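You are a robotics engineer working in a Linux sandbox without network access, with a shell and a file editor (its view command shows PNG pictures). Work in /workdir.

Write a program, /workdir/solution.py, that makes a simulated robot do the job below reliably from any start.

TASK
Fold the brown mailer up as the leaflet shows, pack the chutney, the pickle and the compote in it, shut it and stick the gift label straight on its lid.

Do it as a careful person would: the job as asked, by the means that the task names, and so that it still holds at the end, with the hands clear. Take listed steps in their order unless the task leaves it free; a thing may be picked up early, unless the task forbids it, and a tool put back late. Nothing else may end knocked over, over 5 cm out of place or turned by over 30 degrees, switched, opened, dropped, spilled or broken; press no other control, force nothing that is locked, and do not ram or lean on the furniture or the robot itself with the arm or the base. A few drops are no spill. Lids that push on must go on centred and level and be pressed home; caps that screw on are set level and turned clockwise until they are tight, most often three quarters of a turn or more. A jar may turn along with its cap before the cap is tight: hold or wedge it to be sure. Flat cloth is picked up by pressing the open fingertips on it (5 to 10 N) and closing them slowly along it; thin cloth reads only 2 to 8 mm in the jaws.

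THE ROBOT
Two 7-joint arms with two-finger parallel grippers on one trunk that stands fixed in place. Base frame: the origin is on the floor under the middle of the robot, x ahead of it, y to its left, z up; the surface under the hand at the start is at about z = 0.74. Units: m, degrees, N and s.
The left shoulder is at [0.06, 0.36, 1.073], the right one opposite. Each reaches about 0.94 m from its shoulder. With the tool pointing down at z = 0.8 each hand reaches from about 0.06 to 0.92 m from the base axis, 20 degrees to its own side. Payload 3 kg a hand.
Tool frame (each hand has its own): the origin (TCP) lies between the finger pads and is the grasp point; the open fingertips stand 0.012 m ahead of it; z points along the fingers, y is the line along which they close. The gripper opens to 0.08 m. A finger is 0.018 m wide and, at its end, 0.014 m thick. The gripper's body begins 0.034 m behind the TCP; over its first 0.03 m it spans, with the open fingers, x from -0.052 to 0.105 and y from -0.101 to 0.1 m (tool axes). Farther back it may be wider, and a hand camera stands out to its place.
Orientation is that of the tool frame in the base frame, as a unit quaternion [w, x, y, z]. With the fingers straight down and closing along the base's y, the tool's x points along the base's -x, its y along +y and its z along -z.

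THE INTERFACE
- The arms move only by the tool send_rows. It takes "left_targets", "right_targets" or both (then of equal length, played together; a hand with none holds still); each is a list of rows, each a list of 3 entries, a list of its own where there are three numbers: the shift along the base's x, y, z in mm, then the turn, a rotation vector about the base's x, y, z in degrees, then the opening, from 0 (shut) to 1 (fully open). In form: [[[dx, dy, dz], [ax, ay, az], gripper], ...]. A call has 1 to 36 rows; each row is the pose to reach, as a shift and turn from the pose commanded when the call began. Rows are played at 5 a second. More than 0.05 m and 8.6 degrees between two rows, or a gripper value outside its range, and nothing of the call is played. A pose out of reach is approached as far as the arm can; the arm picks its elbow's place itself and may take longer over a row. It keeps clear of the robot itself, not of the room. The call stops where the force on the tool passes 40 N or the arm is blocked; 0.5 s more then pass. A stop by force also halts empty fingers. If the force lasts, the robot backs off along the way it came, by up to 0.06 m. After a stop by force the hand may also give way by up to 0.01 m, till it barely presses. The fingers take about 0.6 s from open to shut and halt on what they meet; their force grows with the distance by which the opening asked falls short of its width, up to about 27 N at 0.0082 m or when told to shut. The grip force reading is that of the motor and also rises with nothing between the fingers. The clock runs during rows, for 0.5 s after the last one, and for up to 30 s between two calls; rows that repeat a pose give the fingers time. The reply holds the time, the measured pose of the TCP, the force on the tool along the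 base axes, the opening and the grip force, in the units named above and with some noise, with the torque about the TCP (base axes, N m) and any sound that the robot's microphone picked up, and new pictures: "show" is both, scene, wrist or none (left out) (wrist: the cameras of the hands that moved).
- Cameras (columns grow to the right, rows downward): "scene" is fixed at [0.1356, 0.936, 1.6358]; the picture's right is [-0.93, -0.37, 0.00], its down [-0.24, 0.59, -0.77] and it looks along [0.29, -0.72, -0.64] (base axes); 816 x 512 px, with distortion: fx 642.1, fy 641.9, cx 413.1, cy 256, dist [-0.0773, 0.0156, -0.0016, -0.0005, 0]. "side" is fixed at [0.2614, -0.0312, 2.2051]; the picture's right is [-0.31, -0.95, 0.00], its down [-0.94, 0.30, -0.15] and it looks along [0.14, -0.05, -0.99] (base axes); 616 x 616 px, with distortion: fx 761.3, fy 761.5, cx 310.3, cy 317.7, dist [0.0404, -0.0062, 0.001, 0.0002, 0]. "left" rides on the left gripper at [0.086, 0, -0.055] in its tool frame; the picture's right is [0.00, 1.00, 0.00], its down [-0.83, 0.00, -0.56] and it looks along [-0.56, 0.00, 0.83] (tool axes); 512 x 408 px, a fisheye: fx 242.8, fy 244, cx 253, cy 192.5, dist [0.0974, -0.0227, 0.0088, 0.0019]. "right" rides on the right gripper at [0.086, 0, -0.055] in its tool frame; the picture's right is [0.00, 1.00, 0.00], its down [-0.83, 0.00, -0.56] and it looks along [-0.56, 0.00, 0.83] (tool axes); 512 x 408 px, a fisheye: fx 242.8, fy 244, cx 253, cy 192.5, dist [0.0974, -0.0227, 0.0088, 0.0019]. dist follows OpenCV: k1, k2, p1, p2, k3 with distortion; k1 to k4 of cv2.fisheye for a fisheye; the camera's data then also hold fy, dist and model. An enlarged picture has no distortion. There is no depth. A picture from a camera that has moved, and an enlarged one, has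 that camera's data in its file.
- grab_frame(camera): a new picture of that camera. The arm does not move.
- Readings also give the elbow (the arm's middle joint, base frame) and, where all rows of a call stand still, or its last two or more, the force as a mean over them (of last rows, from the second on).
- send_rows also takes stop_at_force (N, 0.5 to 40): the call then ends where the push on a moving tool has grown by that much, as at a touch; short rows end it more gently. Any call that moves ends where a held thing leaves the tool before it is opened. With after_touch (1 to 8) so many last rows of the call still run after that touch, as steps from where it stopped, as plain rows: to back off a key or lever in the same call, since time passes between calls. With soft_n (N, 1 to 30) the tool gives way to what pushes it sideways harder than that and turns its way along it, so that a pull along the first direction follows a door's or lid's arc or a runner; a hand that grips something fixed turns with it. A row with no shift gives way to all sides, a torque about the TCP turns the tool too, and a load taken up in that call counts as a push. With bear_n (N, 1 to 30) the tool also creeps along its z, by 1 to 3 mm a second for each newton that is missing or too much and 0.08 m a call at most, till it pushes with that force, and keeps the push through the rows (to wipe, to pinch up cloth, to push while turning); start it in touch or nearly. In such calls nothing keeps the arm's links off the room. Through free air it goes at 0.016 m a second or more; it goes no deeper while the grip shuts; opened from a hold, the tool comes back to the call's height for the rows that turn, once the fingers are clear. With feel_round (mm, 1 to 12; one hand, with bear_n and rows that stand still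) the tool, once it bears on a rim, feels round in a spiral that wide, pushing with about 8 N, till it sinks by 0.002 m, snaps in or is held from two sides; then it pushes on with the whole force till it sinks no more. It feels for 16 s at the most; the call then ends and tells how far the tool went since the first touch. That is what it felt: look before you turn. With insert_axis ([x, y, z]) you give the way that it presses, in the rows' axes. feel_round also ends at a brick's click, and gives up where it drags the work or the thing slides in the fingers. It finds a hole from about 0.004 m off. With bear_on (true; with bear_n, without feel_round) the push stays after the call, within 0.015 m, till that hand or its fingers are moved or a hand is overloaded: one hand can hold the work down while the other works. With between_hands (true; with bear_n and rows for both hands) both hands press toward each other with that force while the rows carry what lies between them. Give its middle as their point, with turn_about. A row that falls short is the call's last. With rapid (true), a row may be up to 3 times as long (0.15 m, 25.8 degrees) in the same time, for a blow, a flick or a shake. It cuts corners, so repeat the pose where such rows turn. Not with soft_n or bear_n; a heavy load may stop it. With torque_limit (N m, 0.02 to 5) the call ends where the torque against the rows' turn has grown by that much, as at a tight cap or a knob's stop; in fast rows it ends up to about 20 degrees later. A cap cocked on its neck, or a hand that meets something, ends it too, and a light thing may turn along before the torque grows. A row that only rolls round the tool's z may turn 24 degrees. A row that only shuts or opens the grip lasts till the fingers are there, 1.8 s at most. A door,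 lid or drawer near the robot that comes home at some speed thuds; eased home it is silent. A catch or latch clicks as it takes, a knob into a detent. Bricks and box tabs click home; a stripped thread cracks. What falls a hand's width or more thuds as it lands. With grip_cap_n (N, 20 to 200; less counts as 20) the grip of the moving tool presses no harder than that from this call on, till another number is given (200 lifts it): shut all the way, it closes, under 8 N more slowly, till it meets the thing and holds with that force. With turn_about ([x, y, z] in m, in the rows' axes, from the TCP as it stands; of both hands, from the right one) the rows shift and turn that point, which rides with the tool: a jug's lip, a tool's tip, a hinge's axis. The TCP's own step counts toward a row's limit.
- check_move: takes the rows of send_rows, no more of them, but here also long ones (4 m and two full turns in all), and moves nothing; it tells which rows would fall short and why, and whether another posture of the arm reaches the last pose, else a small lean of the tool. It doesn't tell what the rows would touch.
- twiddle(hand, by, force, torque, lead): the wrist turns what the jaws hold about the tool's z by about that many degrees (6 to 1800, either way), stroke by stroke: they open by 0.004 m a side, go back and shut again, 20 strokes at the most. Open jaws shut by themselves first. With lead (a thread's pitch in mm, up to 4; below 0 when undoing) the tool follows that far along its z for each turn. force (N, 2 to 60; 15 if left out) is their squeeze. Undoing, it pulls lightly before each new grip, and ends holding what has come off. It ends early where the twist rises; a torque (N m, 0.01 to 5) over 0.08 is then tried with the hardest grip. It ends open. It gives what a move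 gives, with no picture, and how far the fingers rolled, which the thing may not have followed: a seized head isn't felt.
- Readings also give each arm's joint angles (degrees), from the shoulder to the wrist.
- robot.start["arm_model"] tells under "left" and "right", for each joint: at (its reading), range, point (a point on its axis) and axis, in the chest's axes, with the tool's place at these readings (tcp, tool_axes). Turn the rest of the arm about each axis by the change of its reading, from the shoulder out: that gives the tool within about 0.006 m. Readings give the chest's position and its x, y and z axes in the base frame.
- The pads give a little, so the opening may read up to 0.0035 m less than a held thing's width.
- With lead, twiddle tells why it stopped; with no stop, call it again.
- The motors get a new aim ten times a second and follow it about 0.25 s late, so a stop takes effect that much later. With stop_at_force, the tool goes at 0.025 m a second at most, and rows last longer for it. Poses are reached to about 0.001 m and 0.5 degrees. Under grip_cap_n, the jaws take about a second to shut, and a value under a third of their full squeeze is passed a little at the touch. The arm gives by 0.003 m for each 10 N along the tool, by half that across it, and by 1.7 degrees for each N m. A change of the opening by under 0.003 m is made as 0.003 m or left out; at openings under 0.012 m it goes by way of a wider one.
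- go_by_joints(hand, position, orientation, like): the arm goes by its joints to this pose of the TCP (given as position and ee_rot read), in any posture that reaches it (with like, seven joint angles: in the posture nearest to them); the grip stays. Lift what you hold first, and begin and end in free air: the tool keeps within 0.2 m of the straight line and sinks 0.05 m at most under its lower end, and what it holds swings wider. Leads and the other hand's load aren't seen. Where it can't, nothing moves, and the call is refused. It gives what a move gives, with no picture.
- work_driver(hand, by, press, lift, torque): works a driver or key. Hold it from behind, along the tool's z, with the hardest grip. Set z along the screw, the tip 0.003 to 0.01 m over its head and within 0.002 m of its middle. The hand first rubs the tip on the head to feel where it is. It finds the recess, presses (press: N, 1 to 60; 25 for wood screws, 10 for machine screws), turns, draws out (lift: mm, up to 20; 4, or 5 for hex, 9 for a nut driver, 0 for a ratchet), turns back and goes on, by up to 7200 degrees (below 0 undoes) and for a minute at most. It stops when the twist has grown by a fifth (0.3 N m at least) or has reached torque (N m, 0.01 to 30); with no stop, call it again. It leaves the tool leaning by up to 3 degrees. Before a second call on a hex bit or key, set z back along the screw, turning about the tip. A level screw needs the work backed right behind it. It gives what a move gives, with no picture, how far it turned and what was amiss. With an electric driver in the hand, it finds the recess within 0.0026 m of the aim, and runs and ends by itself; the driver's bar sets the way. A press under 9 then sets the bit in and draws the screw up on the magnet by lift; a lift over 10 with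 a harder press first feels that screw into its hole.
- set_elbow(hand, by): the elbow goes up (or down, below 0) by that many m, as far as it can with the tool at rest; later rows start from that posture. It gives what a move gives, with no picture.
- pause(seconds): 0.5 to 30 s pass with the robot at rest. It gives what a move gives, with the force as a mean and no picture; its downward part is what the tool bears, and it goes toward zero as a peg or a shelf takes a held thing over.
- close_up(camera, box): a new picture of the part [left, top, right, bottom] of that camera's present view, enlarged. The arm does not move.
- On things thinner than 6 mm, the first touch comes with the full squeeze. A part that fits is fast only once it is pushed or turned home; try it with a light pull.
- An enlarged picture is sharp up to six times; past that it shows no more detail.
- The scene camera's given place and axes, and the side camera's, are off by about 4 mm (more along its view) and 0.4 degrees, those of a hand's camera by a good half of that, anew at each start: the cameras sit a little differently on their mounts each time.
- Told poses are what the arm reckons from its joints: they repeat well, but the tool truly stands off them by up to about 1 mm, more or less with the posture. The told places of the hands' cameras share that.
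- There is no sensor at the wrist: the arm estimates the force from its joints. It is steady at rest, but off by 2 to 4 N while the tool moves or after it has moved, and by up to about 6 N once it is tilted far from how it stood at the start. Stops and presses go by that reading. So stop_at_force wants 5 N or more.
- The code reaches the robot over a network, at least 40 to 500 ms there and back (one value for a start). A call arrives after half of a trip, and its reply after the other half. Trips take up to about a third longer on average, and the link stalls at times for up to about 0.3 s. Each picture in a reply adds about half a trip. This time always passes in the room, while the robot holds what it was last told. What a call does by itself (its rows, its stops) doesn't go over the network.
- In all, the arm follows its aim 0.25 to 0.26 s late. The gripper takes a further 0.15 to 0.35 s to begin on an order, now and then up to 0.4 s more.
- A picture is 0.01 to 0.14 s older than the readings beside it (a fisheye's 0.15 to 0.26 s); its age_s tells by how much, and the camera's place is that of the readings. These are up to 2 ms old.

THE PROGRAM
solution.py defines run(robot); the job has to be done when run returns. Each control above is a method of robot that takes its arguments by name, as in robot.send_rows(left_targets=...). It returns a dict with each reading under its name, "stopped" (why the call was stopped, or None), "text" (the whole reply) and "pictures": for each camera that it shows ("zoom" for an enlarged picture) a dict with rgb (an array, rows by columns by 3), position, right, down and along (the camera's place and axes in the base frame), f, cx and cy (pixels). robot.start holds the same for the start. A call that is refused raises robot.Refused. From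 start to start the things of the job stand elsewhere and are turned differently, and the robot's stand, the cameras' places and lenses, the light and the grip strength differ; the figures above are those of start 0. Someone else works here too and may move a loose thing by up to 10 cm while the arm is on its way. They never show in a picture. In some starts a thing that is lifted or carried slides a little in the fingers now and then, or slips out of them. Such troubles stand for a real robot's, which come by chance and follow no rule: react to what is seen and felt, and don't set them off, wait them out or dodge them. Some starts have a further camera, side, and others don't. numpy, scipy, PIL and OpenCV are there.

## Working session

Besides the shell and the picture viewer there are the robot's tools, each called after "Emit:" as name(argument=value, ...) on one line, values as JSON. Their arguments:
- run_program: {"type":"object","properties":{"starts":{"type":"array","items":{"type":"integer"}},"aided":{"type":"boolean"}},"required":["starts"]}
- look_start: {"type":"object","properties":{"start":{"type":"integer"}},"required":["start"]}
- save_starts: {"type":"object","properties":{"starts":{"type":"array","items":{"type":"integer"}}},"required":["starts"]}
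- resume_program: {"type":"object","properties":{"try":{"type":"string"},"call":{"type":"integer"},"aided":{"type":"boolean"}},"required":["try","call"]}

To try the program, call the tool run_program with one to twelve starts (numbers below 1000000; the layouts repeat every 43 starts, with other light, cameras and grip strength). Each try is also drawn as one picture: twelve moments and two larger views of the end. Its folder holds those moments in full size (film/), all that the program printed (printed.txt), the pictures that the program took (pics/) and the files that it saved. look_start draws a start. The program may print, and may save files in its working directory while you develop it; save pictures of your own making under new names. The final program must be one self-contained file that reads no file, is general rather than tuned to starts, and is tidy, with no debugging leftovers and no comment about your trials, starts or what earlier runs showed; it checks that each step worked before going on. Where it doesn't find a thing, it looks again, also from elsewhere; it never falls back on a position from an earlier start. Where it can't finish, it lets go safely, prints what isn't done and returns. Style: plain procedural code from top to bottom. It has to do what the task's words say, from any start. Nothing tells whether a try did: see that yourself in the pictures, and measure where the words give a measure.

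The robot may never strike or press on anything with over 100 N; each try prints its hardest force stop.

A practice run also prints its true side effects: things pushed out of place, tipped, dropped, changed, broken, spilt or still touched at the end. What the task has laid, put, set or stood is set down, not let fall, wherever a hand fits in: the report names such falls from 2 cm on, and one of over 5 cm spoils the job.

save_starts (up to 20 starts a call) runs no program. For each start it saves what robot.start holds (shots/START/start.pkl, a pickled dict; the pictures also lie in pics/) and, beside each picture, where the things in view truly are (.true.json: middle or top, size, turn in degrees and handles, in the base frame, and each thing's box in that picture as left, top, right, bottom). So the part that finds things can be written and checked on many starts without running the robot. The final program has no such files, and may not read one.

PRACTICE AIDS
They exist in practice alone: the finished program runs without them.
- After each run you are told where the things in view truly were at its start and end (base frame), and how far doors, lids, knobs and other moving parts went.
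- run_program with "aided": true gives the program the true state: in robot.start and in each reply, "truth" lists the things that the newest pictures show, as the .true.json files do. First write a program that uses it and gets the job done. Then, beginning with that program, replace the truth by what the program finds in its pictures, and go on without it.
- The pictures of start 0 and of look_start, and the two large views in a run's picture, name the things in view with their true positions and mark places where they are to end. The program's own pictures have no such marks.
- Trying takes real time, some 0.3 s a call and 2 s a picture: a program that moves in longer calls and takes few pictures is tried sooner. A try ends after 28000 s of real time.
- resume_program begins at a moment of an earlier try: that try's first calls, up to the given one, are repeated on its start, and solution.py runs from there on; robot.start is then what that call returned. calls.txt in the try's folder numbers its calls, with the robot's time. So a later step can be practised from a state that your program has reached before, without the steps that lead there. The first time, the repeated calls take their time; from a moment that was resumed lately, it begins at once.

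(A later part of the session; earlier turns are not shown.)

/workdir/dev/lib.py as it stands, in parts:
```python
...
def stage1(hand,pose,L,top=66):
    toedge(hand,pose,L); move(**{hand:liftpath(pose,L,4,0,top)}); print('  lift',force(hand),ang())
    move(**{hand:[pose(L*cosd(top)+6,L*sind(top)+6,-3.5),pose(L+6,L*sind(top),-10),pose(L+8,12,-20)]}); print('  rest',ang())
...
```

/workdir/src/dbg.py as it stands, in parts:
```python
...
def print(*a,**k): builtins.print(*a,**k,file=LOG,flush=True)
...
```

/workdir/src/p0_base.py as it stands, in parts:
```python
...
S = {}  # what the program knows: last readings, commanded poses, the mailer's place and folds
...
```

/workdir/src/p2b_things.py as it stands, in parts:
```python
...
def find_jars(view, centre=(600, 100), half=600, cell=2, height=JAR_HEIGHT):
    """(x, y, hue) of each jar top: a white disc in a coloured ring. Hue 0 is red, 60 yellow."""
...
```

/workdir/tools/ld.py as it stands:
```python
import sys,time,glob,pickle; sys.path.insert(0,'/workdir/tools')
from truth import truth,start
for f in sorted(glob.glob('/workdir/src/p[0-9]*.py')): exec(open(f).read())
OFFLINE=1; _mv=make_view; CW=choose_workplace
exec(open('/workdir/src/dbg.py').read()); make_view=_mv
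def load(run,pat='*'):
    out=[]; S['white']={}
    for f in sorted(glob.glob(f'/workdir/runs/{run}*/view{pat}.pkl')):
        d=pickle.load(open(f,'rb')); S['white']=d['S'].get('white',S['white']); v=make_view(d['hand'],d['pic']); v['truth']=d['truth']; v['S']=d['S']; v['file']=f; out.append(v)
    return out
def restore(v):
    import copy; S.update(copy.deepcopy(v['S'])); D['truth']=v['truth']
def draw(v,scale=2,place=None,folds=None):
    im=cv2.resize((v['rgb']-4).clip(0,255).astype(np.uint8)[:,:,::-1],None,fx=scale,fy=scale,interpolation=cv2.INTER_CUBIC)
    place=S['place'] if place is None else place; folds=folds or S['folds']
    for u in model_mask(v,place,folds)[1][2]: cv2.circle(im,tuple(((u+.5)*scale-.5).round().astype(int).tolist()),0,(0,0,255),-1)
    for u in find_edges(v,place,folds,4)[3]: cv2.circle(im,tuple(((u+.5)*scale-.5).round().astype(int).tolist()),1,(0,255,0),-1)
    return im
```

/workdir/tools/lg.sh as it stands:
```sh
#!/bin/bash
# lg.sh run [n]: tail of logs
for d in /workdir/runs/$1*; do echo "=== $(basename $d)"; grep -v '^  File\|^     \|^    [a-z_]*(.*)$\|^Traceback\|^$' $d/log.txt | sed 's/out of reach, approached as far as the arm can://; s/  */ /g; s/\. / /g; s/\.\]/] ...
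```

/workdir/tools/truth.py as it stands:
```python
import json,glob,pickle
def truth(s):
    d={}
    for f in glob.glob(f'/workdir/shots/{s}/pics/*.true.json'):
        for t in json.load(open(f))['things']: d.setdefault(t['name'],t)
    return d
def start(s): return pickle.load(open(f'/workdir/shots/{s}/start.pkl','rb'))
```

Emit:
run_program(starts=[41,33,22,25,35,0,37,5], aided=true)

```text
start 41: the program ran to its end; ended at 923 s after 550 calls; force stops 8, the hardest at 54 N; side effects: none; picture: runs/090_start41/film.png
truly, at the start (base frame, m): brown mailer middle [0.555, -0.159, 0.741], turned -110.0 degrees; chutney middle [0.719, 0.181, 0.762], turned 1.0 degrees; brown mailer inside top [0.558, -0.161, 0.743], turned -110.0 degrees; pickle middle [0.49, 0.252, 0.762], turned -149.0 degrees; compote middle [0.627, 0.17, 0.762], turned -162.0 degrees; gift label middle [0.829, -0.473, 0.815], turned -125.0 degrees; brown mailer right outer wall middle [0.505, -0.293, 0.741], turned to 0.0 degrees (shut 90.0, open 0.0); brown mailer right wall top middle [0.492, -0.329, 0.741], turned to 0.0 degrees (shut 90.0, open 0.0); brown mailer right inner wall middle [0.479, -0.364, 0.741], turned to 0.0 degrees (shut 90.0, open 0.0); brown mailer right back ear middle [0.601, -0.321, 0.741], turned to 0.0 degrees (shut 90.0, open 0.0); brown mailer right front ear middle [0.414, -0.251, 0.741], turned to -0.0 degrees (shut 90.0, open 0.0); brown mailer back wall middle [0.649, -0.195, 0.741], turned to -0.0 degrees (shut 90.0, open 0.0); brown mailer right lid wing middle [0.701, -0.345, 0.741], turned to 0.0 degrees (shut 90.0, open 0.0); brown mailer front wall middle [0.46, -0.124, 0.741], turned to 0.0 degrees (shut 90.0, open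 0.0); brown mailer lid middle [0.742, -0.229, 0.741], turned to -0.0 degrees (shut 90.0, open 0.0); brown mailer left front ear middle [0.508, 0.002, 0.741], turned to -0.0 degrees (shut 90.0, open 0.0)
truly, at the end (base frame, m): brown mailer middle [0.479, 0.012, 0.741], turned -85.0 degrees; chutney middle [0.553, 0.451, 0.762], turned 1.0 degrees; brown mailer inside top [0.483, 0.012, 0.743], turned -85.0 degrees; pickle middle [0.719, 0.391, 0.762], turned -149.0 degrees; compote middle [0.628, 0.391, 0.762], turned -174.0 degrees; gift label middle [0.829, -0.473, 0.815], turned -125.0 degrees; brown mailer left lid wing middle [0.545, 0.141, 0.876], turned to 6.0 degrees (shut 90.0, open 0.0); brown mailer left wall top middle [0.47, 0.117, 0.811], turned to 85.9 degrees (shut 90.0, open 0.0); brown mailer left outer wall middle [0.469, 0.12, 0.776], turned to 89.6 degrees (shut 90.0, open 0.0); brown mailer left inner wall middle [0.47, 0.113, 0.777], turned to 93.5 degrees (shut 90.0, open 0.0); brown mailer left back ear middle [0.507, 0.12, 0.775], turned to 89.6 degrees (shut 90.0, open 0.0); brown mailer left front ear middle [0.433, 0.114, 0.775], turned to 89.6 degrees (shut 90.0, open 0.0); brown mailer lid middle [0.558, 0.019, 0.874], turned to -8.4 degrees (shut 90.0, open 0.0); brown mailer tuck flap middle [0.574, 0.02, 0.969], turned to -0.0 degrees (shut 90.0, open 0.0); brown mailer right lid wing middle [0.568, -0.104, 0.876], turned to 0.8 degrees (shut 90.0, open 0.0); brown mailer back wall middle [0.546, 0.018, 0.776], turned to 88.6 degrees (shut 90.0, open 0.0)
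truly, parts that move: brown mailer right outer wall turns from 90 (shut) to 0 (open) degrees: 0 at the start, -0.3 to 90.4 on the way, 51.7 at the end; brown mailer right wall top turns from 90 (shut) to 0 (open) degrees: 0 at the start, -0.3 to 92.4 on the way, 44.8 at the end; brown mailer right inner wall turns from 90 (shut) to 0 (open) degrees: 0 at the start, 0 to 139 on the way, 71.4 at the end; brown mailer right back ear turns from 90 (shut) to 0 (open) degrees: 0 at the start, 0 to 172 on the way, 88.8 at the end; brown mailer right front ear turns from 90 (shut) to 0 (open) degrees: -0 at the start, -0 to 172 on the way, 88.8 at the end; brown mailer back wall turns from 90 (shut) to 0 (open) degrees: -0 at the start, -0 to 92 on the way, 88.6 at the end; brown mailer right lid wing turns from 90 (shut) to 0 (open) degrees: 0 at the start, -0.7 to 5.2 on the way, 0.8 at the end; brown mailer front wall turns from 90 (shut) to 0 (open) degrees: 0 at the start, -3.3 to 89 on the way, 88.6 at the end
FAILED in fold_right RuntimeError('the right wall did not latch')

start 33: the program ran to its end; ended at 931 s after 556 calls; force stops 7, the hardest at 47 N; side effects: none; picture: runs/090_start33/film.png
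truly, at the start (base frame, m): brown mailer middle [0.388, 0.074, 0.741], turned -96.0 degrees; chutney middle [0.561, 0.222, 0.762], turned -155.0 degrees; brown mailer inside top [0.392, 0.074, 0.743], turned -96.0 degrees; pickle middle [0.333, 0.402, 0.762], turned -29.0 degrees; compote middle [0.577, 0.329, 0.762], turned 109.0 degrees; gift label middle [0.487, -0.341, 0.815], turned -63.0 degrees; brown mailer right lid wing middle [0.575, -0.07, 0.741], turned to 0.0 degrees (shut 90.0, open 0.0); brown mailer right back ear middle [0.472, -0.071, 0.741], turned to 0.0 degrees (shut 90.0, open 0.0); label feeder middle [0.511, -0.33, 0.777], turned -63.0 degrees; brown mailer left inner wall middle [0.412, 0.291, 0.741], turned to 0.0 degrees (shut 90.0, open 0.0); brown mailer lid middle [0.587, 0.052, 0.741], turned to -0.0 degrees (shut 90.0, open 0.0); brown mailer left wall top middle [0.408, 0.254, 0.741], turned to 0.0 degrees (shut 90.0, open 0.0); brown mailer left outer wall middle [0.404, 0.216, 0.741], turned to 0.0 degrees (shut 90.0, open 0.0); brown mailer tuck flap middle [0.683, 0.042, 0.741], turned to -0.0 degrees (shut 90.0, open 0.0); brown mailer right wall top middle [0.368, -0.106, 0.741], turned to 0.0 degrees (shut 90.0, open 0.0); brown mailer left back ear middle [0.502, 0.197, 0.741], turned to 0.0 degrees (shut 90.0, open 0.0)
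truly, at the end (base frame, m): gift label middle [0.469, 0.009, 0.81], turned -93.0 degrees; brown mailer lid middle [0.463, 0.033, 0.808], turned to 91.5 degrees (shut 90.0, open 0.0); brown mailer back wall middle [0.528, 0.033, 0.776], turned to 90.6 degrees (shut 90.0, open 0.0); brown mailer right wall top middle [0.462, -0.072, 0.811], turned to 84.4 degrees (shut 90.0, open 0.0); brown mailer left wall top middle [0.463, 0.139, 0.811], turned to 85.2 degrees (shut 90.0, open 0.0); brown mailer left lid wing middle [0.464, 0.129, 0.782], turned to 93.7 degrees (shut 90.0, open 0.0); brown mailer right lid wing middle [0.463, -0.064, 0.782], turned to 89.2 degrees (shut 90.0, open 0.0); brown mailer tuck flap middle [0.399, 0.034, 0.775], turned to 88.1 degrees (shut 90.0, open 0.0); brown mailer front wall middle [0.395, 0.034, 0.776], turned to 89.4 degrees (shut 90.0, open 0.0); brown mailer right inner wall middle [0.462, -0.068, 0.777], turned to 95.0 degrees (shut 90.0, open 0.0); brown mailer left inner wall middle [0.463, 0.135, 0.777], turned to 94.2 degrees (shut 90.0, open 0.0); brown mailer right outer wall middle [0.462, -0.075, 0.776], turned to 89.6 degrees (shut 90.0, open 0.0); brown mailer left outer wall middle [0.463, 0.142, 0.776], turned to 89.6 degrees (shut 90.0, open 0.0); brown mailer right front ear middle [0.425, -0.071, 0.775], turned to 89.6 degrees (shut 90.0, open 0.0); brown mailer left front ear middle [0.426, 0.139, 0.775], turned to 89.6 degrees (shut 90.0, open 0.0); label feeder middle [0.511, -0.33, 0.777], turned -63.0 degrees
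truly, parts that move: brown mailer right lid wing turns from 90 (shut) to 0 (open) degrees: 0 at the start, -8 to 172 on the way, 89.2 at the end; brown mailer right back ear turns from 90 (shut) to 0 (open) degrees: 0 at the start, 0 to 172 on the way, 89.6 at the end; brown mailer left inner wall turns from 90 (shut) to 0 (open) degrees: 0 at the start, -0.1 to 140.2 on the way, 94.2 at the end; brown mailer lid turns from 90 (shut) to 0 (open) degrees: -0 at the start, -0.8 to 91.5 on the way, 91.5 at the end; brown mailer left wall top turns from 90 (shut) to 0 (open) degrees: 0 at the start, -0.4 to 87.4 on the way, 85.2 at the end; brown mailer left outer wall turns from 90 (shut) to 0 (open) degrees: 0 at the start, -0.1 to 90.9 on the way, 89.6 at the end; brown mailer tuck flap turns from 90 (shut) to 0 (open) degrees: -0 at the start, -0.1 to 117.2 on the way, 88.1 at the end; brown mailer right wall top turns from 90 (shut) to 0 (open) degrees: 0 at the start, -0.3 to 86.5 on the way, 84.4 at the end
DONE

start 22: the program ran to its end; ended at 793 s after 490 calls; force stops 1, the hardest at 40 N; side effects: none; picture: runs/090_start22/film.png
truly, at the start (base frame, m): brown mailer middle [0.417, -0.013, 0.741], turned -95.0 degrees; chutney middle [0.339, 0.35, 0.762], turned 77.0 degrees; brown mailer inside top [0.421, -0.013, 0.743], turned -95.0 degrees; pickle middle [0.31, 0.259, 0.762], turned 166.0 degrees; compote middle [0.572, 0.323, 0.762], turned 159.0 degrees; gift label middle [0.519, -0.395, 0.815], turned -51.0 degrees; brown mailer right lid wing middle [0.608, -0.152, 0.741], turned to 0.0 degrees (shut 90.0, open 0.0); brown mailer right back ear middle [0.506, -0.155, 0.741], turned to 0.0 degrees (shut 90.0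, open 0.0); label feeder middle [0.539, -0.378, 0.777], turned -51.0 degrees; brown mailer left inner wall middle [0.435, 0.205, 0.741], turned to 0.0 degrees (shut 90.0, open 0.0); brown mailer left wall top middle [0.432, 0.168, 0.741], turned to 0.0 degrees (shut 90.0, open 0.0); brown mailer lid middle [0.617, -0.029, 0.741], turned to -0.0 degrees (shut 90.0, open 0.0); brown mailer right wall top middle [0.403, -0.193, 0.741], turned to 0.0 degrees (shut 90.0, open 0.0); brown mailer right outer wall middle [0.406, -0.155, 0.741], turned to 0.0 degrees (shut 90.0, open 0.0); brown mailer right inner wall middle [0.4, -0.23, 0.741], turned to 0.0 degrees (shut 90.0, open 0.0); brown mailer back wall middle [0.518, -0.021, 0.741], turned to -0.0 degrees (shut 90.0, open 0.0)
truly, at the end (base frame, m): brown mailer middle [0.458, 0.027, 0.741], turned -90.0 degrees; gift label middle [0.459, 0.008, 0.81], turned -90.0 degrees; brown mailer lid middle [0.459, 0.027, 0.808], turned to 91.5 degrees (shut 90.0, open 0.0); brown mailer back wall middle [0.524, 0.027, 0.776], turned to 90.6 degrees (shut 90.0, open 0.0); brown mailer left wall top middle [0.458, 0.132, 0.811], turned to 86.9 degrees (shut 90.0, open 0.0); brown mailer right wall top middle [0.458, -0.078, 0.811], turned to 85.8 degrees (shut 90.0, open 0.0); brown mailer left lid wing middle [0.459, 0.123, 0.782], turned to 92.5 degrees (shut 90.0, open 0.0); brown mailer right lid wing middle [0.459, -0.069, 0.782], turned to 93.0 degrees (shut 90.0, open 0.0); brown mailer tuck flap middle [0.394, 0.027, 0.775], turned to 88.1 degrees (shut 90.0, open 0.0); brown mailer front wall middle [0.391, 0.027, 0.776], turned to 89.4 degrees (shut 90.0, open 0.0); brown mailer left inner wall middle [0.458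, 0.128, 0.777], turned to 92.5 degrees (shut 90.0, open 0.0); brown mailer right inner wall middle [0.458, -0.075, 0.777], turned to 93.6 degrees (shut 90.0, open 0.0); brown mailer left outer wall middle [0.458, 0.135, 0.776], turned to 89.6 degrees (shut 90.0, open 0.0); brown mailer right outer wall middle [0.458, -0.082, 0.776], turned to 89.6 degrees (shut 90.0, open 0.0); brown mailer left front ear middle [0.421, 0.132, 0.775], turned to 89.6 degrees (shut 90.0, open 0.0); brown mailer right front ear middle [0.421, -0.078, 0.775], turned to 89.6 degrees (shut 90.0, open 0.0)
truly, parts that move: brown mailer right lid wing turns from 90 (shut) to 0 (open) degrees: 0 at the start, -1.9 to 172 on the way, 93 at the end; brown mailer right back ear turns from 90 (shut) to 0 (open) degrees: 0 at the start, 0 to 172 on the way, 89.6 at the end; brown mailer left inner wall turns from 90 (shut) to 0 (open) degrees: 0 at the start, 0 to 140.3 on the way, 92.5 at the end; brown mailer left wall top turns from 90 (shut) to 0 (open) degrees: 0 at the start, -0.4 to 89.8 on the way, 86.9 at the end; brown mailer lid turns from 90 (shut) to 0 (open) degrees: -0 at the start, -0.9 to 91.5 on the way, 91.5 at the end; brown mailer right wall top turns from 90 (shut) to 0 (open) degrees: 0 at the start, -0.3 to 88.7 on the way, 85.8 at the end; brown mailer right outer wall turns from 90 (shut) to 0 (open) degrees: 0 at the start, 0 to 90.4 on the way, 89.6 at the end; brown mailer right inner wall turns from 90 (shut) to 0 (open) degrees: 0 at the start, 0 to 139.4 on the way, 93.6 at the end
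DONE

start 25: the program ran to its end; ended at 103 s after 89 calls; force stops 0; side effects: gift jar was dropped, not set down; pickle was let fall 6 cm into its place; picture: runs/090_start25/film.png
truly, at the start (base frame, m): brown mailer middle [0.44, -0.019, 0.741], turned -121.0 degrees; chutney middle [0.509, 0.255, 0.762], turned -123.0 degrees; brown mailer inside top [0.443, -0.021, 0.743], turned -121.0 degrees; pickle middle [0.701, 0.192, 0.762], turned 170.0 degrees; compote middle [0.409, 0.283, 0.762], turned -3.0 degrees; gift label middle [0.558, -0.47, 0.815], turned -71.0 degrees; brown mailer left inner wall middle [0.552, 0.168, 0.741], turned to 0.0 degrees (shut 90.0, open 0.0); brown mailer left wall top middle [0.533, 0.136, 0.741], turned to 0.0 degrees (shut 90.0, open 0.0); brown mailer left outer wall middle [0.514, 0.103, 0.741], turned to 0.0 degrees (shut 90.0, open 0.0); brown mailer left front ear middle [0.424, 0.148, 0.741], turned to -0.0 degrees (shut 90.0, open 0.0); brown mailer tuck flap middle [0.694, -0.172, 0.741], turned to -0.0 degrees (shut 90.0, open 0.0); brown mailer right lid wing middle [0.549, -0.228, 0.741], turned to 0.0 degrees (shut 90.0, open 0.0); brown mailer lid middle [0.612, -0.122, 0.741], turned to -0.0 degrees (shut 90.0, open 0.0); brown mailer left back ear middle [0.595, 0.045, 0.741], turned to 0.0 degrees (shut 90.0, open 0.0); leaflet middle [0.937, -0.203, 0.873], turned -86.0 degrees; label feeder middle [0.582, -0.462, 0.777], turned -71.0 degrees
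truly, at the end (base frame, m): brown mailer middle [0.44, -0.019, 0.741], turned -121.0 degrees; chutney middle [0.545, 0.421, 0.762], turned -123.0 degrees; brown mailer inside top [0.443, -0.021, 0.743], turned -121.0 degrees; pickle middle [0.682, 0.429, 0.766], turned 138.0 degrees; compote middle [0.62, 0.361, 0.762], turned -7.0 degrees; gift label middle [0.558, -0.47, 0.815], turned -71.0 degrees; brown mailer left inner wall middle [0.552, 0.168, 0.741], turned to 0.0 degrees (shut 90.0, open 0.0); label feeder middle [0.582, -0.462, 0.777], turned -71.0 degrees; brown mailer left wall top middle [0.533, 0.136, 0.741], turned to 0.0 degrees (shut 90.0, open 0.0); brown mailer right lid wing middle [0.549, -0.228, 0.741], turned to 0.0 degrees (shut 90.0, open 0.0); brown mailer right back ear middle [0.456, -0.186, 0.741], turned to 0.0 degrees (shut 90.0, open 0.0); brown mailer right inner wall middle [0.328, -0.206, 0.741], turned to 0.0 degrees (shut 90.0, open 0.0); brown mailer right wall top middle [0.347, -0.174, 0.741], turned to 0.0 degrees (shut 90.0, open 0.0); brown mailer right outer wall middle [0.366, -0.142, 0.741], turned to 0.0 degrees (shut 90.0, open 0.0); brown mailer left outer wall middle [0.514, 0.103, 0.741], turned to 0.0 degrees (shut 90.0, open 0.0); brown mailer left front ear middle [0.424, 0.148, 0.741], turned to -0.0 degrees (shut 90.0, open 0.0)
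truly, parts that move: brown mailer left inner wall turns from 90 (shut) to 0 (open) degrees: 0 at the start, 0 to 0 on the way, 0 at the end; brown mailer left wall top turns from 90 (shut) to 0 (open) degrees: 0 at the start, 0 to 0 on the way, 0 at the end; brown mailer left outer wall turns from 90 (shut) to 0 (open) degrees: 0 at the start, 0 to 0 on the way, 0 at the end; brown mailer left front ear turns from 90 (shut) to 0 (open) degrees: -0 at the start, -0 to -0 on the way, -0 at the end; brown mailer tuck flap turns from 90 (shut) to 0 (open) degrees: -0 at the start, -0 to -0 on the way, -0 at the end; brown mailer right lid wing turns from 90 (shut) to 0 (open) degrees: 0 at the start, 0 to 0 on the way, 0 at the end; brown mailer lid turns from 90 (shut) to 0 (open) degrees: -0 at the start, -0 to -0 on the way, -0 at the end; brown mailer left back ear turns from 90 (shut) to 0 (open) degrees: 0 at the start, 0 to 0 on the way, 0 at the end
FAILED in make_room RuntimeError('the pickle could not be picked up')

start 35: the program ran to its end; ended at 497 s after 287 calls; force stops 0; side effects: none; picture: runs/090_start35/film.png
truly, at the start (base frame, m): brown mailer middle [0.566, -0.125, 0.741], turned -126.0 degrees; chutney middle [0.436, 0.218, 0.762], turned 133.0 degrees; brown mailer inside top [0.569, -0.127, 0.743], turned -126.0 degrees; pickle middle [0.571, 0.211, 0.762], turned 96.0 degrees; compote middle [0.66, 0.201, 0.762], turned 37.0 degrees; gift label middle [0.661, -0.456, 0.815], turned -119.0 degrees; brown mailer back wall middle [0.648, -0.185, 0.741], turned to -0.0 degrees (shut 90.0, open 0.0); brown mailer lid middle [0.728, -0.244, 0.741], turned to -0.0 degrees (shut 90.0, open 0.0); brown mailer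 right back ear middle [0.567, -0.293, 0.741], turned to 0.0 degrees (shut 90.0, open 0.0); brown mailer right lid wing middle [0.656, -0.343, 0.741], turned to 0.0 degrees (shut 90.0, open 0.0); brown mailer left front ear middle [0.566, 0.043, 0.741], turned to -0.0 degrees (shut 90.0, open 0.0); brown mailer right outer wall middle [0.482, -0.24, 0.741], turned to 0.0 degrees (shut 90.0, open 0.0); brown mailer tuck flap middle [0.805, -0.3, 0.741], turned to -0.0 degrees (shut 90.0, open 0.0); label feeder middle [0.684, -0.468, 0.777], turned -119.0 degrees; brown mailer left lid wing middle [0.801, -0.145, 0.741], turned to 0.0 degrees (shut 90.0, open 0.0); brown mailer right wall top middle [0.459, -0.271, 0.741], turned to 0.0 degrees (shut 90.0, open 0.0)
truly, at the end (base frame, m): brown mailer middle [0.457, 0.027, 0.742], turned -87.0 degrees; chutney middle [0.54, 0.41, 0.762], turned 133.0 degrees; brown mailer inside top [0.461, 0.027, 0.743], turned -87.0 degrees; pickle middle [0.63, 0.44, 0.762], turned 111.0 degrees; compote middle [0.616, 0.35, 0.762], turned 37.0 degrees; gift label middle [0.661, -0.456, 0.815], turned -119.0 degrees; brown mailer left inner wall middle [0.448, 0.163, 0.826], turned to 77.7 degrees (shut 90.0, open 0.0); brown mailer left wall top middle [0.447, 0.182, 0.796], turned to 1.5 degrees (shut 90.0, open 0.0); brown mailer left lid wing middle [0.613, 0.16, 0.835], turned to -1.2 degrees (shut 90.0, open 0.0); brown mailer left outer wall middle [0.449, 0.158, 0.768], turned to 49.0 degrees (shut 90.0, open 0.0); brown mailer left front ear middle [0.388, 0.128, 0.786], turned to 89.7 degrees (shut 90.0, open 0.0); brown mailer left back ear middle [0.52, 0.136, 0.786], turned to 89.6 degrees (shut 90.0, open 0.0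); brown mailer lid middle [0.619, 0.037, 0.835], turned to 0.2 degrees (shut 90.0, open 0.0); brown mailer tuck flap middle [0.688, 0.041, 0.901], turned to -0.0 degrees (shut 90.0, open 0.0); brown mailer front wall middle [0.37, 0.022, 0.769], turned to 52.3 degrees (shut 90.0, open 0.0); brown mailer back wall middle [0.548, 0.032, 0.766], turned to 44.0 degrees (shut 90.0, open 0.0)
truly, parts that move: brown mailer back wall turns from 90 (shut) to 0 (open) degrees: -0 at the start, -0 to 92 on the way, 44 at the end; brown mailer lid turns from 90 (shut) to 0 (open) degrees: -0 at the start, -1 to 0.2 on the way, 0.2 at the end; brown mailer right back ear turns from 90 (shut) to 0 (open) degrees: 0 at the start, 0 to 172 on the way, 85.5 at the end; brown mailer right lid wing turns from 90 (shut) to 0 (open) degrees: 0 at the start, -4.7 to 0.4 on the way, -1.9 at the end; brown mailer left front ear turns from 90 (shut) to 0 (open) degrees: -0 at the start, -0 to 172 on the way, 89.7 at the end; brown mailer right outer wall turns from 90 (shut) to 0 (open) degrees: 0 at the start, 0 to 0.5 on the way, -0 at the end; brown mailer tuck flap turns from 90 (shut) to 0 (open) degrees: -0 at the start, -0 to -0 on the way, -0 at the end; brown mailer left lid wing turns from 90 (shut) to 0 (open) degrees: 0 at the start, -3 to 1.3 on the way, -1.2 at the end
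FAILED in fold_left RuntimeError('the mailer is lost from sight')

start 0: the program ran to its end; ended at 67 s after 61 calls; force stops 0; side effects: none; picture: runs/090_start0/film.png
truly, at the start (base frame, m): brown mailer middle [0.431, -0.148, 0.741], turned -110.0 degrees; chutney middle [0.441, 0.29, 0.762], turned -128.0 degrees; brown mailer inside top [0.435, -0.149, 0.743], turned -110.0 degrees; pickle middle [0.624, 0.074, 0.762], turned 168.0 degrees; compote middle [0.386, 0.162, 0.762], turned -153.0 degrees; gift label middle [0.458, -0.481, 0.815], turned -94.0 degrees; brown mailer right lid wing middle [0.577, -0.333, 0.741], turned to 0.0 degrees (shut 90.0, open 0.0); brown mailer lid middle [0.619, -0.217, 0.741], turned to -0.0 degrees (shut 90.0, open 0.0); brown mailer right back ear middle [0.478, -0.309, 0.741], turned to 0.0 degrees (shut 90.0, open 0.0); brown mailer left inner wall middle [0.506, 0.057, 0.741], turned to 0.0 degrees (shut 90.0, open 0.0); brown mailer back wall middle [0.526, -0.183, 0.741], turned to -0.0 degrees (shut 90.0, open 0.0); brown mailer left wall top middle [0.493, 0.022, 0.741], turned to 0.0 degrees (shut 90.0, open 0.0); brown mailer tuck flap middle [0.709, -0.25, 0.741], turned to -0.0 degrees (shut 90.0, open 0.0); label feeder middle [0.484, -0.483, 0.777], turned -94.0 degrees; brown mailer left outer wall middle [0.48, -0.013, 0.741], turned to 0.0 degrees (shut 90.0, open 0.0); brown mailer right outer wall middle [0.381, -0.282, 0.741], turned to 0.0 degrees (shut 90.0, open 0.0)
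truly, at the end (base frame, m): brown mailer middle [0.431, -0.148, 0.741], turned -110.0 degrees; chutney middle [0.441, 0.29, 0.762], turned -128.0 degrees; brown mailer inside top [0.435, -0.149, 0.743], turned -110.0 degrees; pickle middle [0.624, 0.074, 0.762], turned 168.0 degrees; compote middle [0.386, 0.162, 0.762], turned -153.0 degrees; gift label middle [0.458, -0.481, 0.815], turned -94.0 degrees; brown mailer left front ear middle [0.384, 0.014, 0.741], turned to -0.0 degrees (shut 90.0, open 0.0); brown mailer left inner wall middle [0.506, 0.057, 0.741], turned to 0.0 degrees (shut 90.0, open 0.0); brown mailer left wall top middle [0.493, 0.022, 0.741], turned to 0.0 degrees (shut 90.0, open 0.0); brown mailer left outer wall middle [0.48, -0.013, 0.741], turned to 0.0 degrees (shut 90.0, open 0.0); label feeder middle [0.484, -0.483, 0.777], turned -94.0 degrees; brown mailer right back ear middle [0.478, -0.309, 0.741], turned to 0.0 degrees (shut 90.0, open 0.0); brown mailer right wall top middle [0.368, -0.317, 0.741], turned to 0.0 degrees (shut 90.0, open 0.0); brown mailer right outer wall middle [0.381, -0.282, 0.741], turned to 0.0 degrees (shut 90.0, open 0.0); brown mailer right inner wall middle [0.355, -0.352, 0.741], turned to 0.0 degrees (shut 90.0, open 0.0); brown mailer right lid wing middle [0.577, -0.333, 0.741], turned to 0.0 degrees (shut 90.0, open 0.0)
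truly, parts that move: brown mailer right lid wing turns from 90 (shut) to 0 (open) degrees: 0 at the start, 0 to 0 on the way, 0 at the end; brown mailer lid turns from 90 (shut) to 0 (open) degrees: -0 at the start, -0 to -0 on the way, -0 at the end; brown mailer right back ear turns from 90 (shut) to 0 (open) degrees: 0 at the start, 0 to 0 on the way, 0 at the end; brown mailer left inner wall turns from 90 (shut) to 0 (open) degrees: 0 at the start, 0 to 0 on the way, 0 at the end; brown mailer back wall turns from 90 (shut) to 0 (open) degrees: -0 at the start, -0 to -0 on the way, -0 at the end; brown mailer left wall top turns from 90 (shut) to 0 (open) degrees: 0 at the start, 0 to 0 on the way, 0 at the end; brown mailer tuck flap turns from 90 (shut) to 0 (open) degrees: -0 at the start, -0 to -0 on the way, -0 at the end; brown mailer left outer wall turns from 90 (shut) to 0 (open) degrees: 0 at the start, 0 to 0 on the way, 0 at the end
FAILED in make_room RuntimeError('the compote could not be picked up')

start 37: the program ran to its end; ended at 768 s after 486 calls; force stops 1, the hardest at 40 N; side effects: none; picture: runs/090_start37/film.png
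truly, at the start (base frame, m): brown mailer middle [0.365, 0.042, 0.741], turned -81.0 degrees; chutney middle [0.476, 0.314, 0.762], turned 116.0 degrees; brown mailer inside top [0.369, 0.042, 0.743], turned -81.0 degrees; pickle middle [0.572, 0.278, 0.762], turned -24.0 degrees; compote middle [0.725, 0.126, 0.762], turned -89.0 degrees; gift label middle [0.436, -0.425, 0.815], turned -60.0 degrees; brown mailer right lid wing middle [0.583, -0.049, 0.741], turned to 0.0 degrees (shut 90.0, open 0.0); brown mailer left lid wing middle [0.545, 0.194, 0.741], turned to 0.0 degrees (shut 90.0, open 0.0); brown mailer right back ear middle [0.485, -0.076, 0.741], turned to 0.0 degrees (shut 90.0, open 0.0); brown mailer left back ear middle [0.443, 0.19, 0.741], turned to 0.0 degrees (shut 90.0, open 0.0); brown mailer left inner wall middle [0.332, 0.257, 0.741], turned to 0.0 degrees (shut 90.0, open 0.0); brown mailer right inner wall middle [0.399, -0.174, 0.741], turned to 0.0 degrees (shut 90.0, open 0.0); brown mailer right wall top middle [0.393, -0.137, 0.741], turned to 0.0 degrees (shut 90.0, open 0.0); label feeder middle [0.459, -0.412, 0.777], turned -60.0 degrees; brown mailer left wall top middle [0.337, 0.22, 0.741], turned to 0.0 degrees (shut 90.0, open 0.0); leaflet middle [0.919, -0.023, 0.873], turned -90.0 degrees
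truly, at the end (base frame, m): gift label middle [0.454, 0.008, 0.81], turned -90.0 degrees; brown mailer lid middle [0.459, 0.028, 0.808], turned to 91.5 degrees (shut 90.0, open 0.0); brown mailer back wall middle [0.524, 0.028, 0.776], turned to 90.6 degrees (shut 90.0, open 0.0); brown mailer left wall top middle [0.457, 0.133, 0.811], turned to 87.2 degrees (shut 90.0, open 0.0); brown mailer right wall top middle [0.459, -0.078, 0.811], turned to 84.4 degrees (shut 90.0, open 0.0); brown mailer left lid wing middle [0.458, 0.123, 0.782], turned to 94.5 degrees (shut 90.0, open 0.0); brown mailer right lid wing middle [0.46, -0.067, 0.782], turned to 94.9 degrees (shut 90.0, open 0.0); brown mailer tuck flap middle [0.395, 0.027, 0.775], turned to 88.1 degrees (shut 90.0, open 0.0); brown mailer front wall middle [0.391, 0.027, 0.776], turned to 89.4 degrees (shut 90.0, open 0.0); brown mailer left inner wall middle [0.458, 0.129, 0.777], turned to 92.2 degrees (shut 90.0, open 0.0); brown mailer right inner wall middle [0.459, -0.074, 0.777], turned to 94.9 degrees (shut 90.0, open 0.0); brown mailer left outer wall middle [0.457, 0.136, 0.776], turned to 89.6 degrees (shut 90.0, open 0.0); brown mailer right outer wall middle [0.459, -0.081, 0.776], turned to 89.6 degrees (shut 90.0, open 0.0); brown mailer left front ear middle [0.421, 0.133, 0.775], turned to 89.6 degrees (shut 90.0, open 0.0); brown mailer right front ear middle [0.422, -0.078, 0.775], turned to 89.6 degrees (shut 90.0, open 0.0); label feeder middle [0.458, -0.41, 0.777], turned -61.0 degrees
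truly, parts that move: brown mailer right lid wing turns from 90 (shut) to 0 (open) degrees: 0 at the start, -9.9 to 172 on the way, 94.9 at the end; brown mailer left lid wing turns from 90 (shut) to 0 (open) degrees: 0 at the start, -2.7 to 172 on the way, 94.5 at the end; brown mailer right back ear turns from 90 (shut) to 0 (open) degrees: 0 at the start, 0 to 172 on the way, 89.6 at the end; brown mailer left back ear turns from 90 (shut) to 0 (open) degrees: 0 at the start, 0 to 172 on the way, 89.6 at the end; brown mailer left inner wall turns from 90 (shut) to 0 (open) degrees: 0 at the start, 0 to 139.9 on the way, 92.2 at the end; brown mailer right inner wall turns from 90 (shut) to 0 (open) degrees: 0 at the start, 0 to 140.3 on the way, 94.9 at the end; brown mailer right wall top turns from 90 (shut) to 0 (open) degrees: 0 at the start, -0.2 to 87 on the way, 84.4 at the end; brown mailer left wall top turns from 90 (shut) to 0 (open) degrees: 0 at the start, -0.4 to 89.8 on the way, 87.2 at the end
DONE

start 5: the program ran to its end; ended at 644 s after 328 calls; force stops 7, the hardest at 58 N; side effects: none; picture: runs/090_start5/film.png
truly, at the start (base frame, m): brown mailer middle [0.416, -0.031, 0.741], turned -98.0 degrees; chutney middle [0.6, 0.178, 0.762], turned -58.0 degrees; brown mailer inside top [0.419, -0.032, 0.743], turned -98.0 degrees; pickle middle [0.714, 0.156, 0.762], turned 87.0 degrees; compote middle [0.379, 0.396, 0.762], turned -85.0 degrees; gift label middle [0.602, -0.409, 0.815], turned -122.0 degrees; brown mailer left inner wall middle [0.444, 0.185, 0.741], turned to 0.0 degrees (shut 90.0, open 0.0); brown mailer right back ear middle [0.497, -0.178, 0.741], turned to 0.0 degrees (shut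 90.0, open 0.0); brown mailer left wall top middle [0.439, 0.148, 0.741], turned to 0.0 degrees (shut 90.0, open 0.0); brown mailer right outer wall middle [0.397, -0.173, 0.741], turned to 0.0 degrees (shut 90.0, open 0.0); brown mailer back wall middle [0.516, -0.044, 0.741], turned to -0.0 degrees (shut 90.0, open 0.0); brown mailer right lid wing middle [0.599, -0.179, 0.741], turned to 0.0 degrees (shut 90.0, open 0.0); brown mailer right wall top middle [0.392, -0.21, 0.741], turned to 0.0 degrees (shut 90.0, open 0.0); brown mailer left outer wall middle [0.434, 0.111, 0.741], turned to 0.0 degrees (shut 90.0, open 0.0); brown mailer lid middle [0.614, -0.057, 0.741], turned to -0.0 degrees (shut 90.0, open 0.0); brown mailer right inner wall middle [0.387, -0.247, 0.741], turned to 0.0 degrees (shut 90.0, open 0.0)
truly, at the end (base frame, m): brown mailer middle [0.462, 0.04, 0.742], turned -97.0 degrees; chutney middle [0.535, 0.46, 0.762], turned -58.0 degrees; brown mailer inside top [0.466, 0.039, 0.743], turned -97.0 degrees; pickle middle [0.624, 0.491, 0.762], turned 103.0 degrees; compote middle [0.608, 0.401, 0.762], turned -84.0 degrees; gift label middle [0.602, -0.409, 0.815], turned -122.0 degrees; brown mailer right back ear middle [0.517, -0.082, 0.785], turned to 72.2 degrees (shut 90.0, open 0.0); brown mailer right front ear middle [0.384, -0.065, 0.785], turned to 72.8 degrees (shut 90.0, open 0.0); brown mailer right lid wing middle [0.607, -0.102, 0.838], turned to 0.1 degrees (shut 90.0, open 0.0); brown mailer right outer wall middle [0.444, -0.102, 0.742], turned to 0.5 degrees (shut 90.0, open 0.0); brown mailer right inner wall middle [0.435, -0.174, 0.756], turned to 22.9 degrees (shut 90.0, open 0.0); brown mailer right wall top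 middle [0.439, -0.14, 0.742], turned to 0.5 degrees (shut 90.0, open 0.0); brown mailer lid middle [0.621, 0.02, 0.837], turned to 0.1 degrees (shut 90.0, open 0.0); brown mailer back wall middle [0.552, 0.029, 0.766], turned to 45.2 degrees (shut 90.0, open 0.0); brown mailer front wall middle [0.375, 0.051, 0.768], turned to 51.6 degrees (shut 90.0, open 0.0); brown mailer tuck flap middle [0.688, 0.012, 0.905], turned to -0.0 degrees (shut 90.0, open 0.0)
truly, parts that move: brown mailer left inner wall turns from 90 (shut) to 0 (open) degrees: 0 at the start, 0 to 139.8 on the way, 86 at the end; brown mailer right back ear turns from 90 (shut) to 0 (open) degrees: 0 at the start, 0 to 172 on the way, 72.2 at the end; brown mailer left wall top turns from 90 (shut) to 0 (open) degrees: 0 at the start, -0.3 to 69.3 on the way, 35.9 at the end; brown mailer right outer wall turns from 90 (shut) to 0 (open) degrees: 0 at the start, 0 to 3.1 on the way, 0.5 at the end; brown mailer back wall turns from 90 (shut) to 0 (open) degrees: -0 at the start, -0 to 92 on the way, 45.2 at the end; brown mailer right lid wing turns from 90 (shut) to 0 (open) degrees: 0 at the start, -4.7 to 0.5 on the way, 0.1 at the end; brown mailer right wall top turns from 90 (shut) to 0 (open) degrees: 0 at the start, -0.2 to 0.5 on the way, 0.5 at the end; brown mailer left outer wall turns from 90 (shut) to 0 (open) degrees: 0 at the start, 0 to 90.4 on the way, 84.3 at the end
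FAILED in fold_left RuntimeError('the left wall did not latch')
```

```bash
cd /workdir
tools/lg.sh 090_start0 14; tools/lg.sh 090_start25 16; tools/lg.sh 090_start35 26
```

```text
=== 090_start0
== STAGE 0 survey after call 0
== STAGE 1 make_room after call 28
[28 30s] choose_workplace [460 20 0] | [0.4 -0.6 -0.3] | F [-0 -0 -0] [-1 0 1] sw [1, 1]
 ~~~~~~~~^^^^^^^^^^^^^
 if put_aside(name, pick_jar(name), route):
 r=f(*a,**k); note(name,*[x for x in a if isinstance(x,(str,list,tuple))][:3],extra(r)); return r
 raise RuntimeError(f'the {name} could not be picked up')
RuntimeError: the compote could not be picked up
[61 66s] end | [0.4 -0.6 -0.3] | F [1 0 -1] [-0 1 -1] sw [2, 5]
=== 090_start25
[39 44s] set_jar_down (0, 0) True | [0.2 -0.9 0.4] | F [2 -1 -2] [-1 0 1] sw [-5, 4] chut[-82 271 22] pick[115 315 22] comp[-42 419 22]
[39 44s] put_aside compote True | [0.2 -0.9 0.4] | F [2 -1 -2] [-1 0 1] sw [-5, 4]
[45 52s] pick_jar chutney 0 | [0.3 -0.9 0.4] | F [1 -3 -2] [-1 -0 0] sw [-3, 4] chut[-82 271 38] pick[115 316 22] comp[-42 419 22]
[49 58s] set_jar_down (0, 0) True | [0.2 -0.9 0.4] | F [2 -3 1] [1 0 0] sw [-5, 4] chut[-137 431 22] pick[115 315 22] comp[-42 419 22]
[49 58s] put_aside chutney True | [0.2 -0.9 0.4] | F [2 -3 1] [1 0 0] sw [-5, 4]
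[55 66s] pick_jar pickle 0 | [0.3 -0.9 0.4] | F [2 -3 -2] [1 1 0] sw [-6, 4] chut[-137 431 22] pick[114 316 37] comp[-42 419 22]
 STOP 56 stopped in row 9 (left hand): the held thing left the tool; the commanded pose is now the measured o
 mv 56 l[-72.4 502.9 90.4] g16.0 F[2 -2 -1] 
[56 69s] put_aside pickle False | [0.2 -1 0.4] | F [2 -2 -1] [1 0 -0] sw [-7, 4]
 ~~~~~~~~^^^^^^^^^^^^^
 if put_aside(name, pick_jar(name), route):
 r=f(*a,**k); note(name,*[x for x in a if isinstance(x,(str,list,tuple))][:3],extra(r)); return r
 raise RuntimeError(f'the {name} could not be picked up')
RuntimeError: the pickle could not be picked up
 STOP 81 stopped in row 8 (left hand): the force on the tool changed by as much as was asked; the commanded p
[89 102s] end | [0.2 -0.9 0.4] | F [1 -1 -2] [1 0 -1] sw [-5, 6]
=== 090_start35
[215 365s] observe ('left', 'right') back 390 0.84 | [-0.9 1 -0.1] B=17 F=40 li=23 ri=25 | F [0 -1 0] [-2 0 22] sw [0, 20]
[223 381s] raise_wall left back False | [1.2 0.5 -0.8] B=17/25 F=40 lbe=93/90 li=23 ri=25 | F [-1 -1 -0] [-3 -0 25] sw [9, 20]
[227 386s] observe ('left', 'right') back 342 0.85 | [-0.6 1 -0.2] B=25 F=40 li=23 ri=25 | F [-0 0 -0] [-3 -0 25] sw [0, 20]
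[231 399s] raise_wall left back True | [-0.7 0.5 -0.3] B=25 F=40 lbe=93/90 li=23 ri=25 | F [5 -1 6] [-2 2 25] sw [-7, 20]
[234 404s] observe ['right'] front 215 0.98 | [-1 -0.2 -0 ] F=40 lbe=93/90 li=23 ri=25 | F [1 2 6] [1 -0 -0] sw [-7, 6]
[244 427s] observe ['left'] front back 209 0.98 | [-1.4 0.5 -0.2] li=23 rbe=92/95 ri=25 rw=0/-4 | F [-1 -0 0] [-2 -3 20] sw [1, 39]
[244 427s] hold_both_walls | [-1.4 0.5 -0.2] li=23 rbe=92/95 ri=25 rw=0/-4 | F [-1 -0 0] [-2 -3 20] sw [1, 39]
== STAGE 4 fold_left after call 244
[248 438s] bend_flap left | [-1.3 0.5 -0.3] lbe=93/90 li=23/72 rbe=92/95 ri=25 rw=0/-4 | F [-0 -1 0] [-2 -3 20] sw [-1, 39]
[251 441s] observe ['left'] left inner 214 0.96 | [-0.3 -0.7 -0.1] li=75/72 rbe=92/95 ri=25 rw=0/-4 | F [1 -0 0] [-2 -3 20] sw [1, 39]
[256 451s] raise_side_wall left | [-0.4 -0.4 -0 ] lbe=93/90 lo=0/38 li=75/55 rbe=92/95 ri=25 rw=0/-4 | F [-0 0 -0] [-2 -2 21] sw [-3, 39]
[259 454s] observe ['left'] left outer 119 0.80 | [-1.6 -1 -0.8] lo=37 li=55 rbe=92/95 ri=25 rw=0/-4 | F [-1 -1 1] [-2 -3 22] sw [3, 39]
 STOP 263 stopped in row 6 (left hand): the held thing left the tool; the commanded pose is now the measured o
 mv 264 l[1.5 97 37.4] g29.4 F[2 -1 -0] lr=9 li=140 rbe=94 rw=-3
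[264 466s] roll_in left False | [-2.3 -0.3 -0.7] lbe=93/90 lo=37/90 lr=0/9 li=55/140 ri=25 rw=0/-3 | F [2 -1 -0] [-2 -5 25] sw [-19, 39]
 fit 192 0.78 [462.8 20.8 2.2]
[267 470s] observe ['left'] left outer 150 0.98 | [-0.7 0 -0.3] lr=34 li=76 lw=0/-3 ri=25 rw=0/-3 | F [0 -0 1] [-1 -2 25] sw [17, 39]
 fit 117 0.44 [458.8 23.8 2.8]
 fit 119 0.45 [458.9 24.3 2.8]
 fit 117 0.39 [458.9 23.4 2.7]
 fit 77 0.19 [435.7 -17 14 ]
 ~~~~~~~^^^^^^^^^^^
 r=f(*a,**k); note(name,*[x for x in a if isinstance(x,(str,list,tuple))][:3],extra(r)); return r
 raise RuntimeError('the mailer is lost from sight')
RuntimeError: the mailer is lost from sight
[287 496s] end | [2.3 -2.6 -0.7] B=90/44 F=90/52 lo=90/49 lr=90/2 li=90/78 ri=27 | F [0 0 1] [0 1 -1] sw [34, -5]
```

```bash
cd /workdir; cat > /tmp/t.py <<'EOF'
exec(open('tools/ld.py').read())
import builtins
vs=load('090_start0')
d=pickle.load(open('runs/090_start0/stage1.pkl','rb')); S.update(d['S']); builtins.print(S['jars'])
for v in vs[-8:]:
    restore(v); builtins.print(v['file'][-8:],v['at'].round(),find_jars(v,(400,160),240,1))
cv2.imwrite('view/a.png',np.hstack([(v['rgb']-4).clip(0,255).astype(np.uint8)[:,:,::-1] for v in (vs[-8],vs[-6],vs[-4])]))
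EOF
python3 /tmp/t.py
```

```text
{'compote': array([387.3, 161.2,  24.2]), 'chutney': array([443.2, 289.9,  37.6]), 'pickle': array([625.5,  72.1,  60.7])}
032l.pkl [303. 163. 936.] [array([443.6, 289.9,  32.5]), array([387.8, 162.2,   2. ]), array([355.6, -42.8,  37. ])]
035l.pkl [303. 163. 936.] [array([443.6, 289.9,  32.4]), array([387.8, 162.2,   1.9])]
038l.pkl [233. 163. 936.] [array([387.4, 161.6,   6.3]), array([476.4, -47.2,  39.3])]
041l.pkl [303. 252. 935.] [array([442.8, 290. ,  32.2]), array([387.2, 162.4,   2.7])]
044l.pkl [373. 162. 935.] [array([443.7, 290.1,  31.7]), array([388.1, 162.7,  -1. ])]
047l.pkl [303. 163. 936.] [array([387.9, 162.2,   2.7]), array([443.6, 289.8,  31.3])]
050l.pkl [303. 122. 936.] [array([388. , 161.7,   3. ]), array([624.6,  72.2,  59.9]), array([443.7, 289.2,  33.9])]
053l.pkl [303. 162. 935.] [array([443.6, 289.5,  31.3]), array([387.8, 162.1,   1.9])]
```

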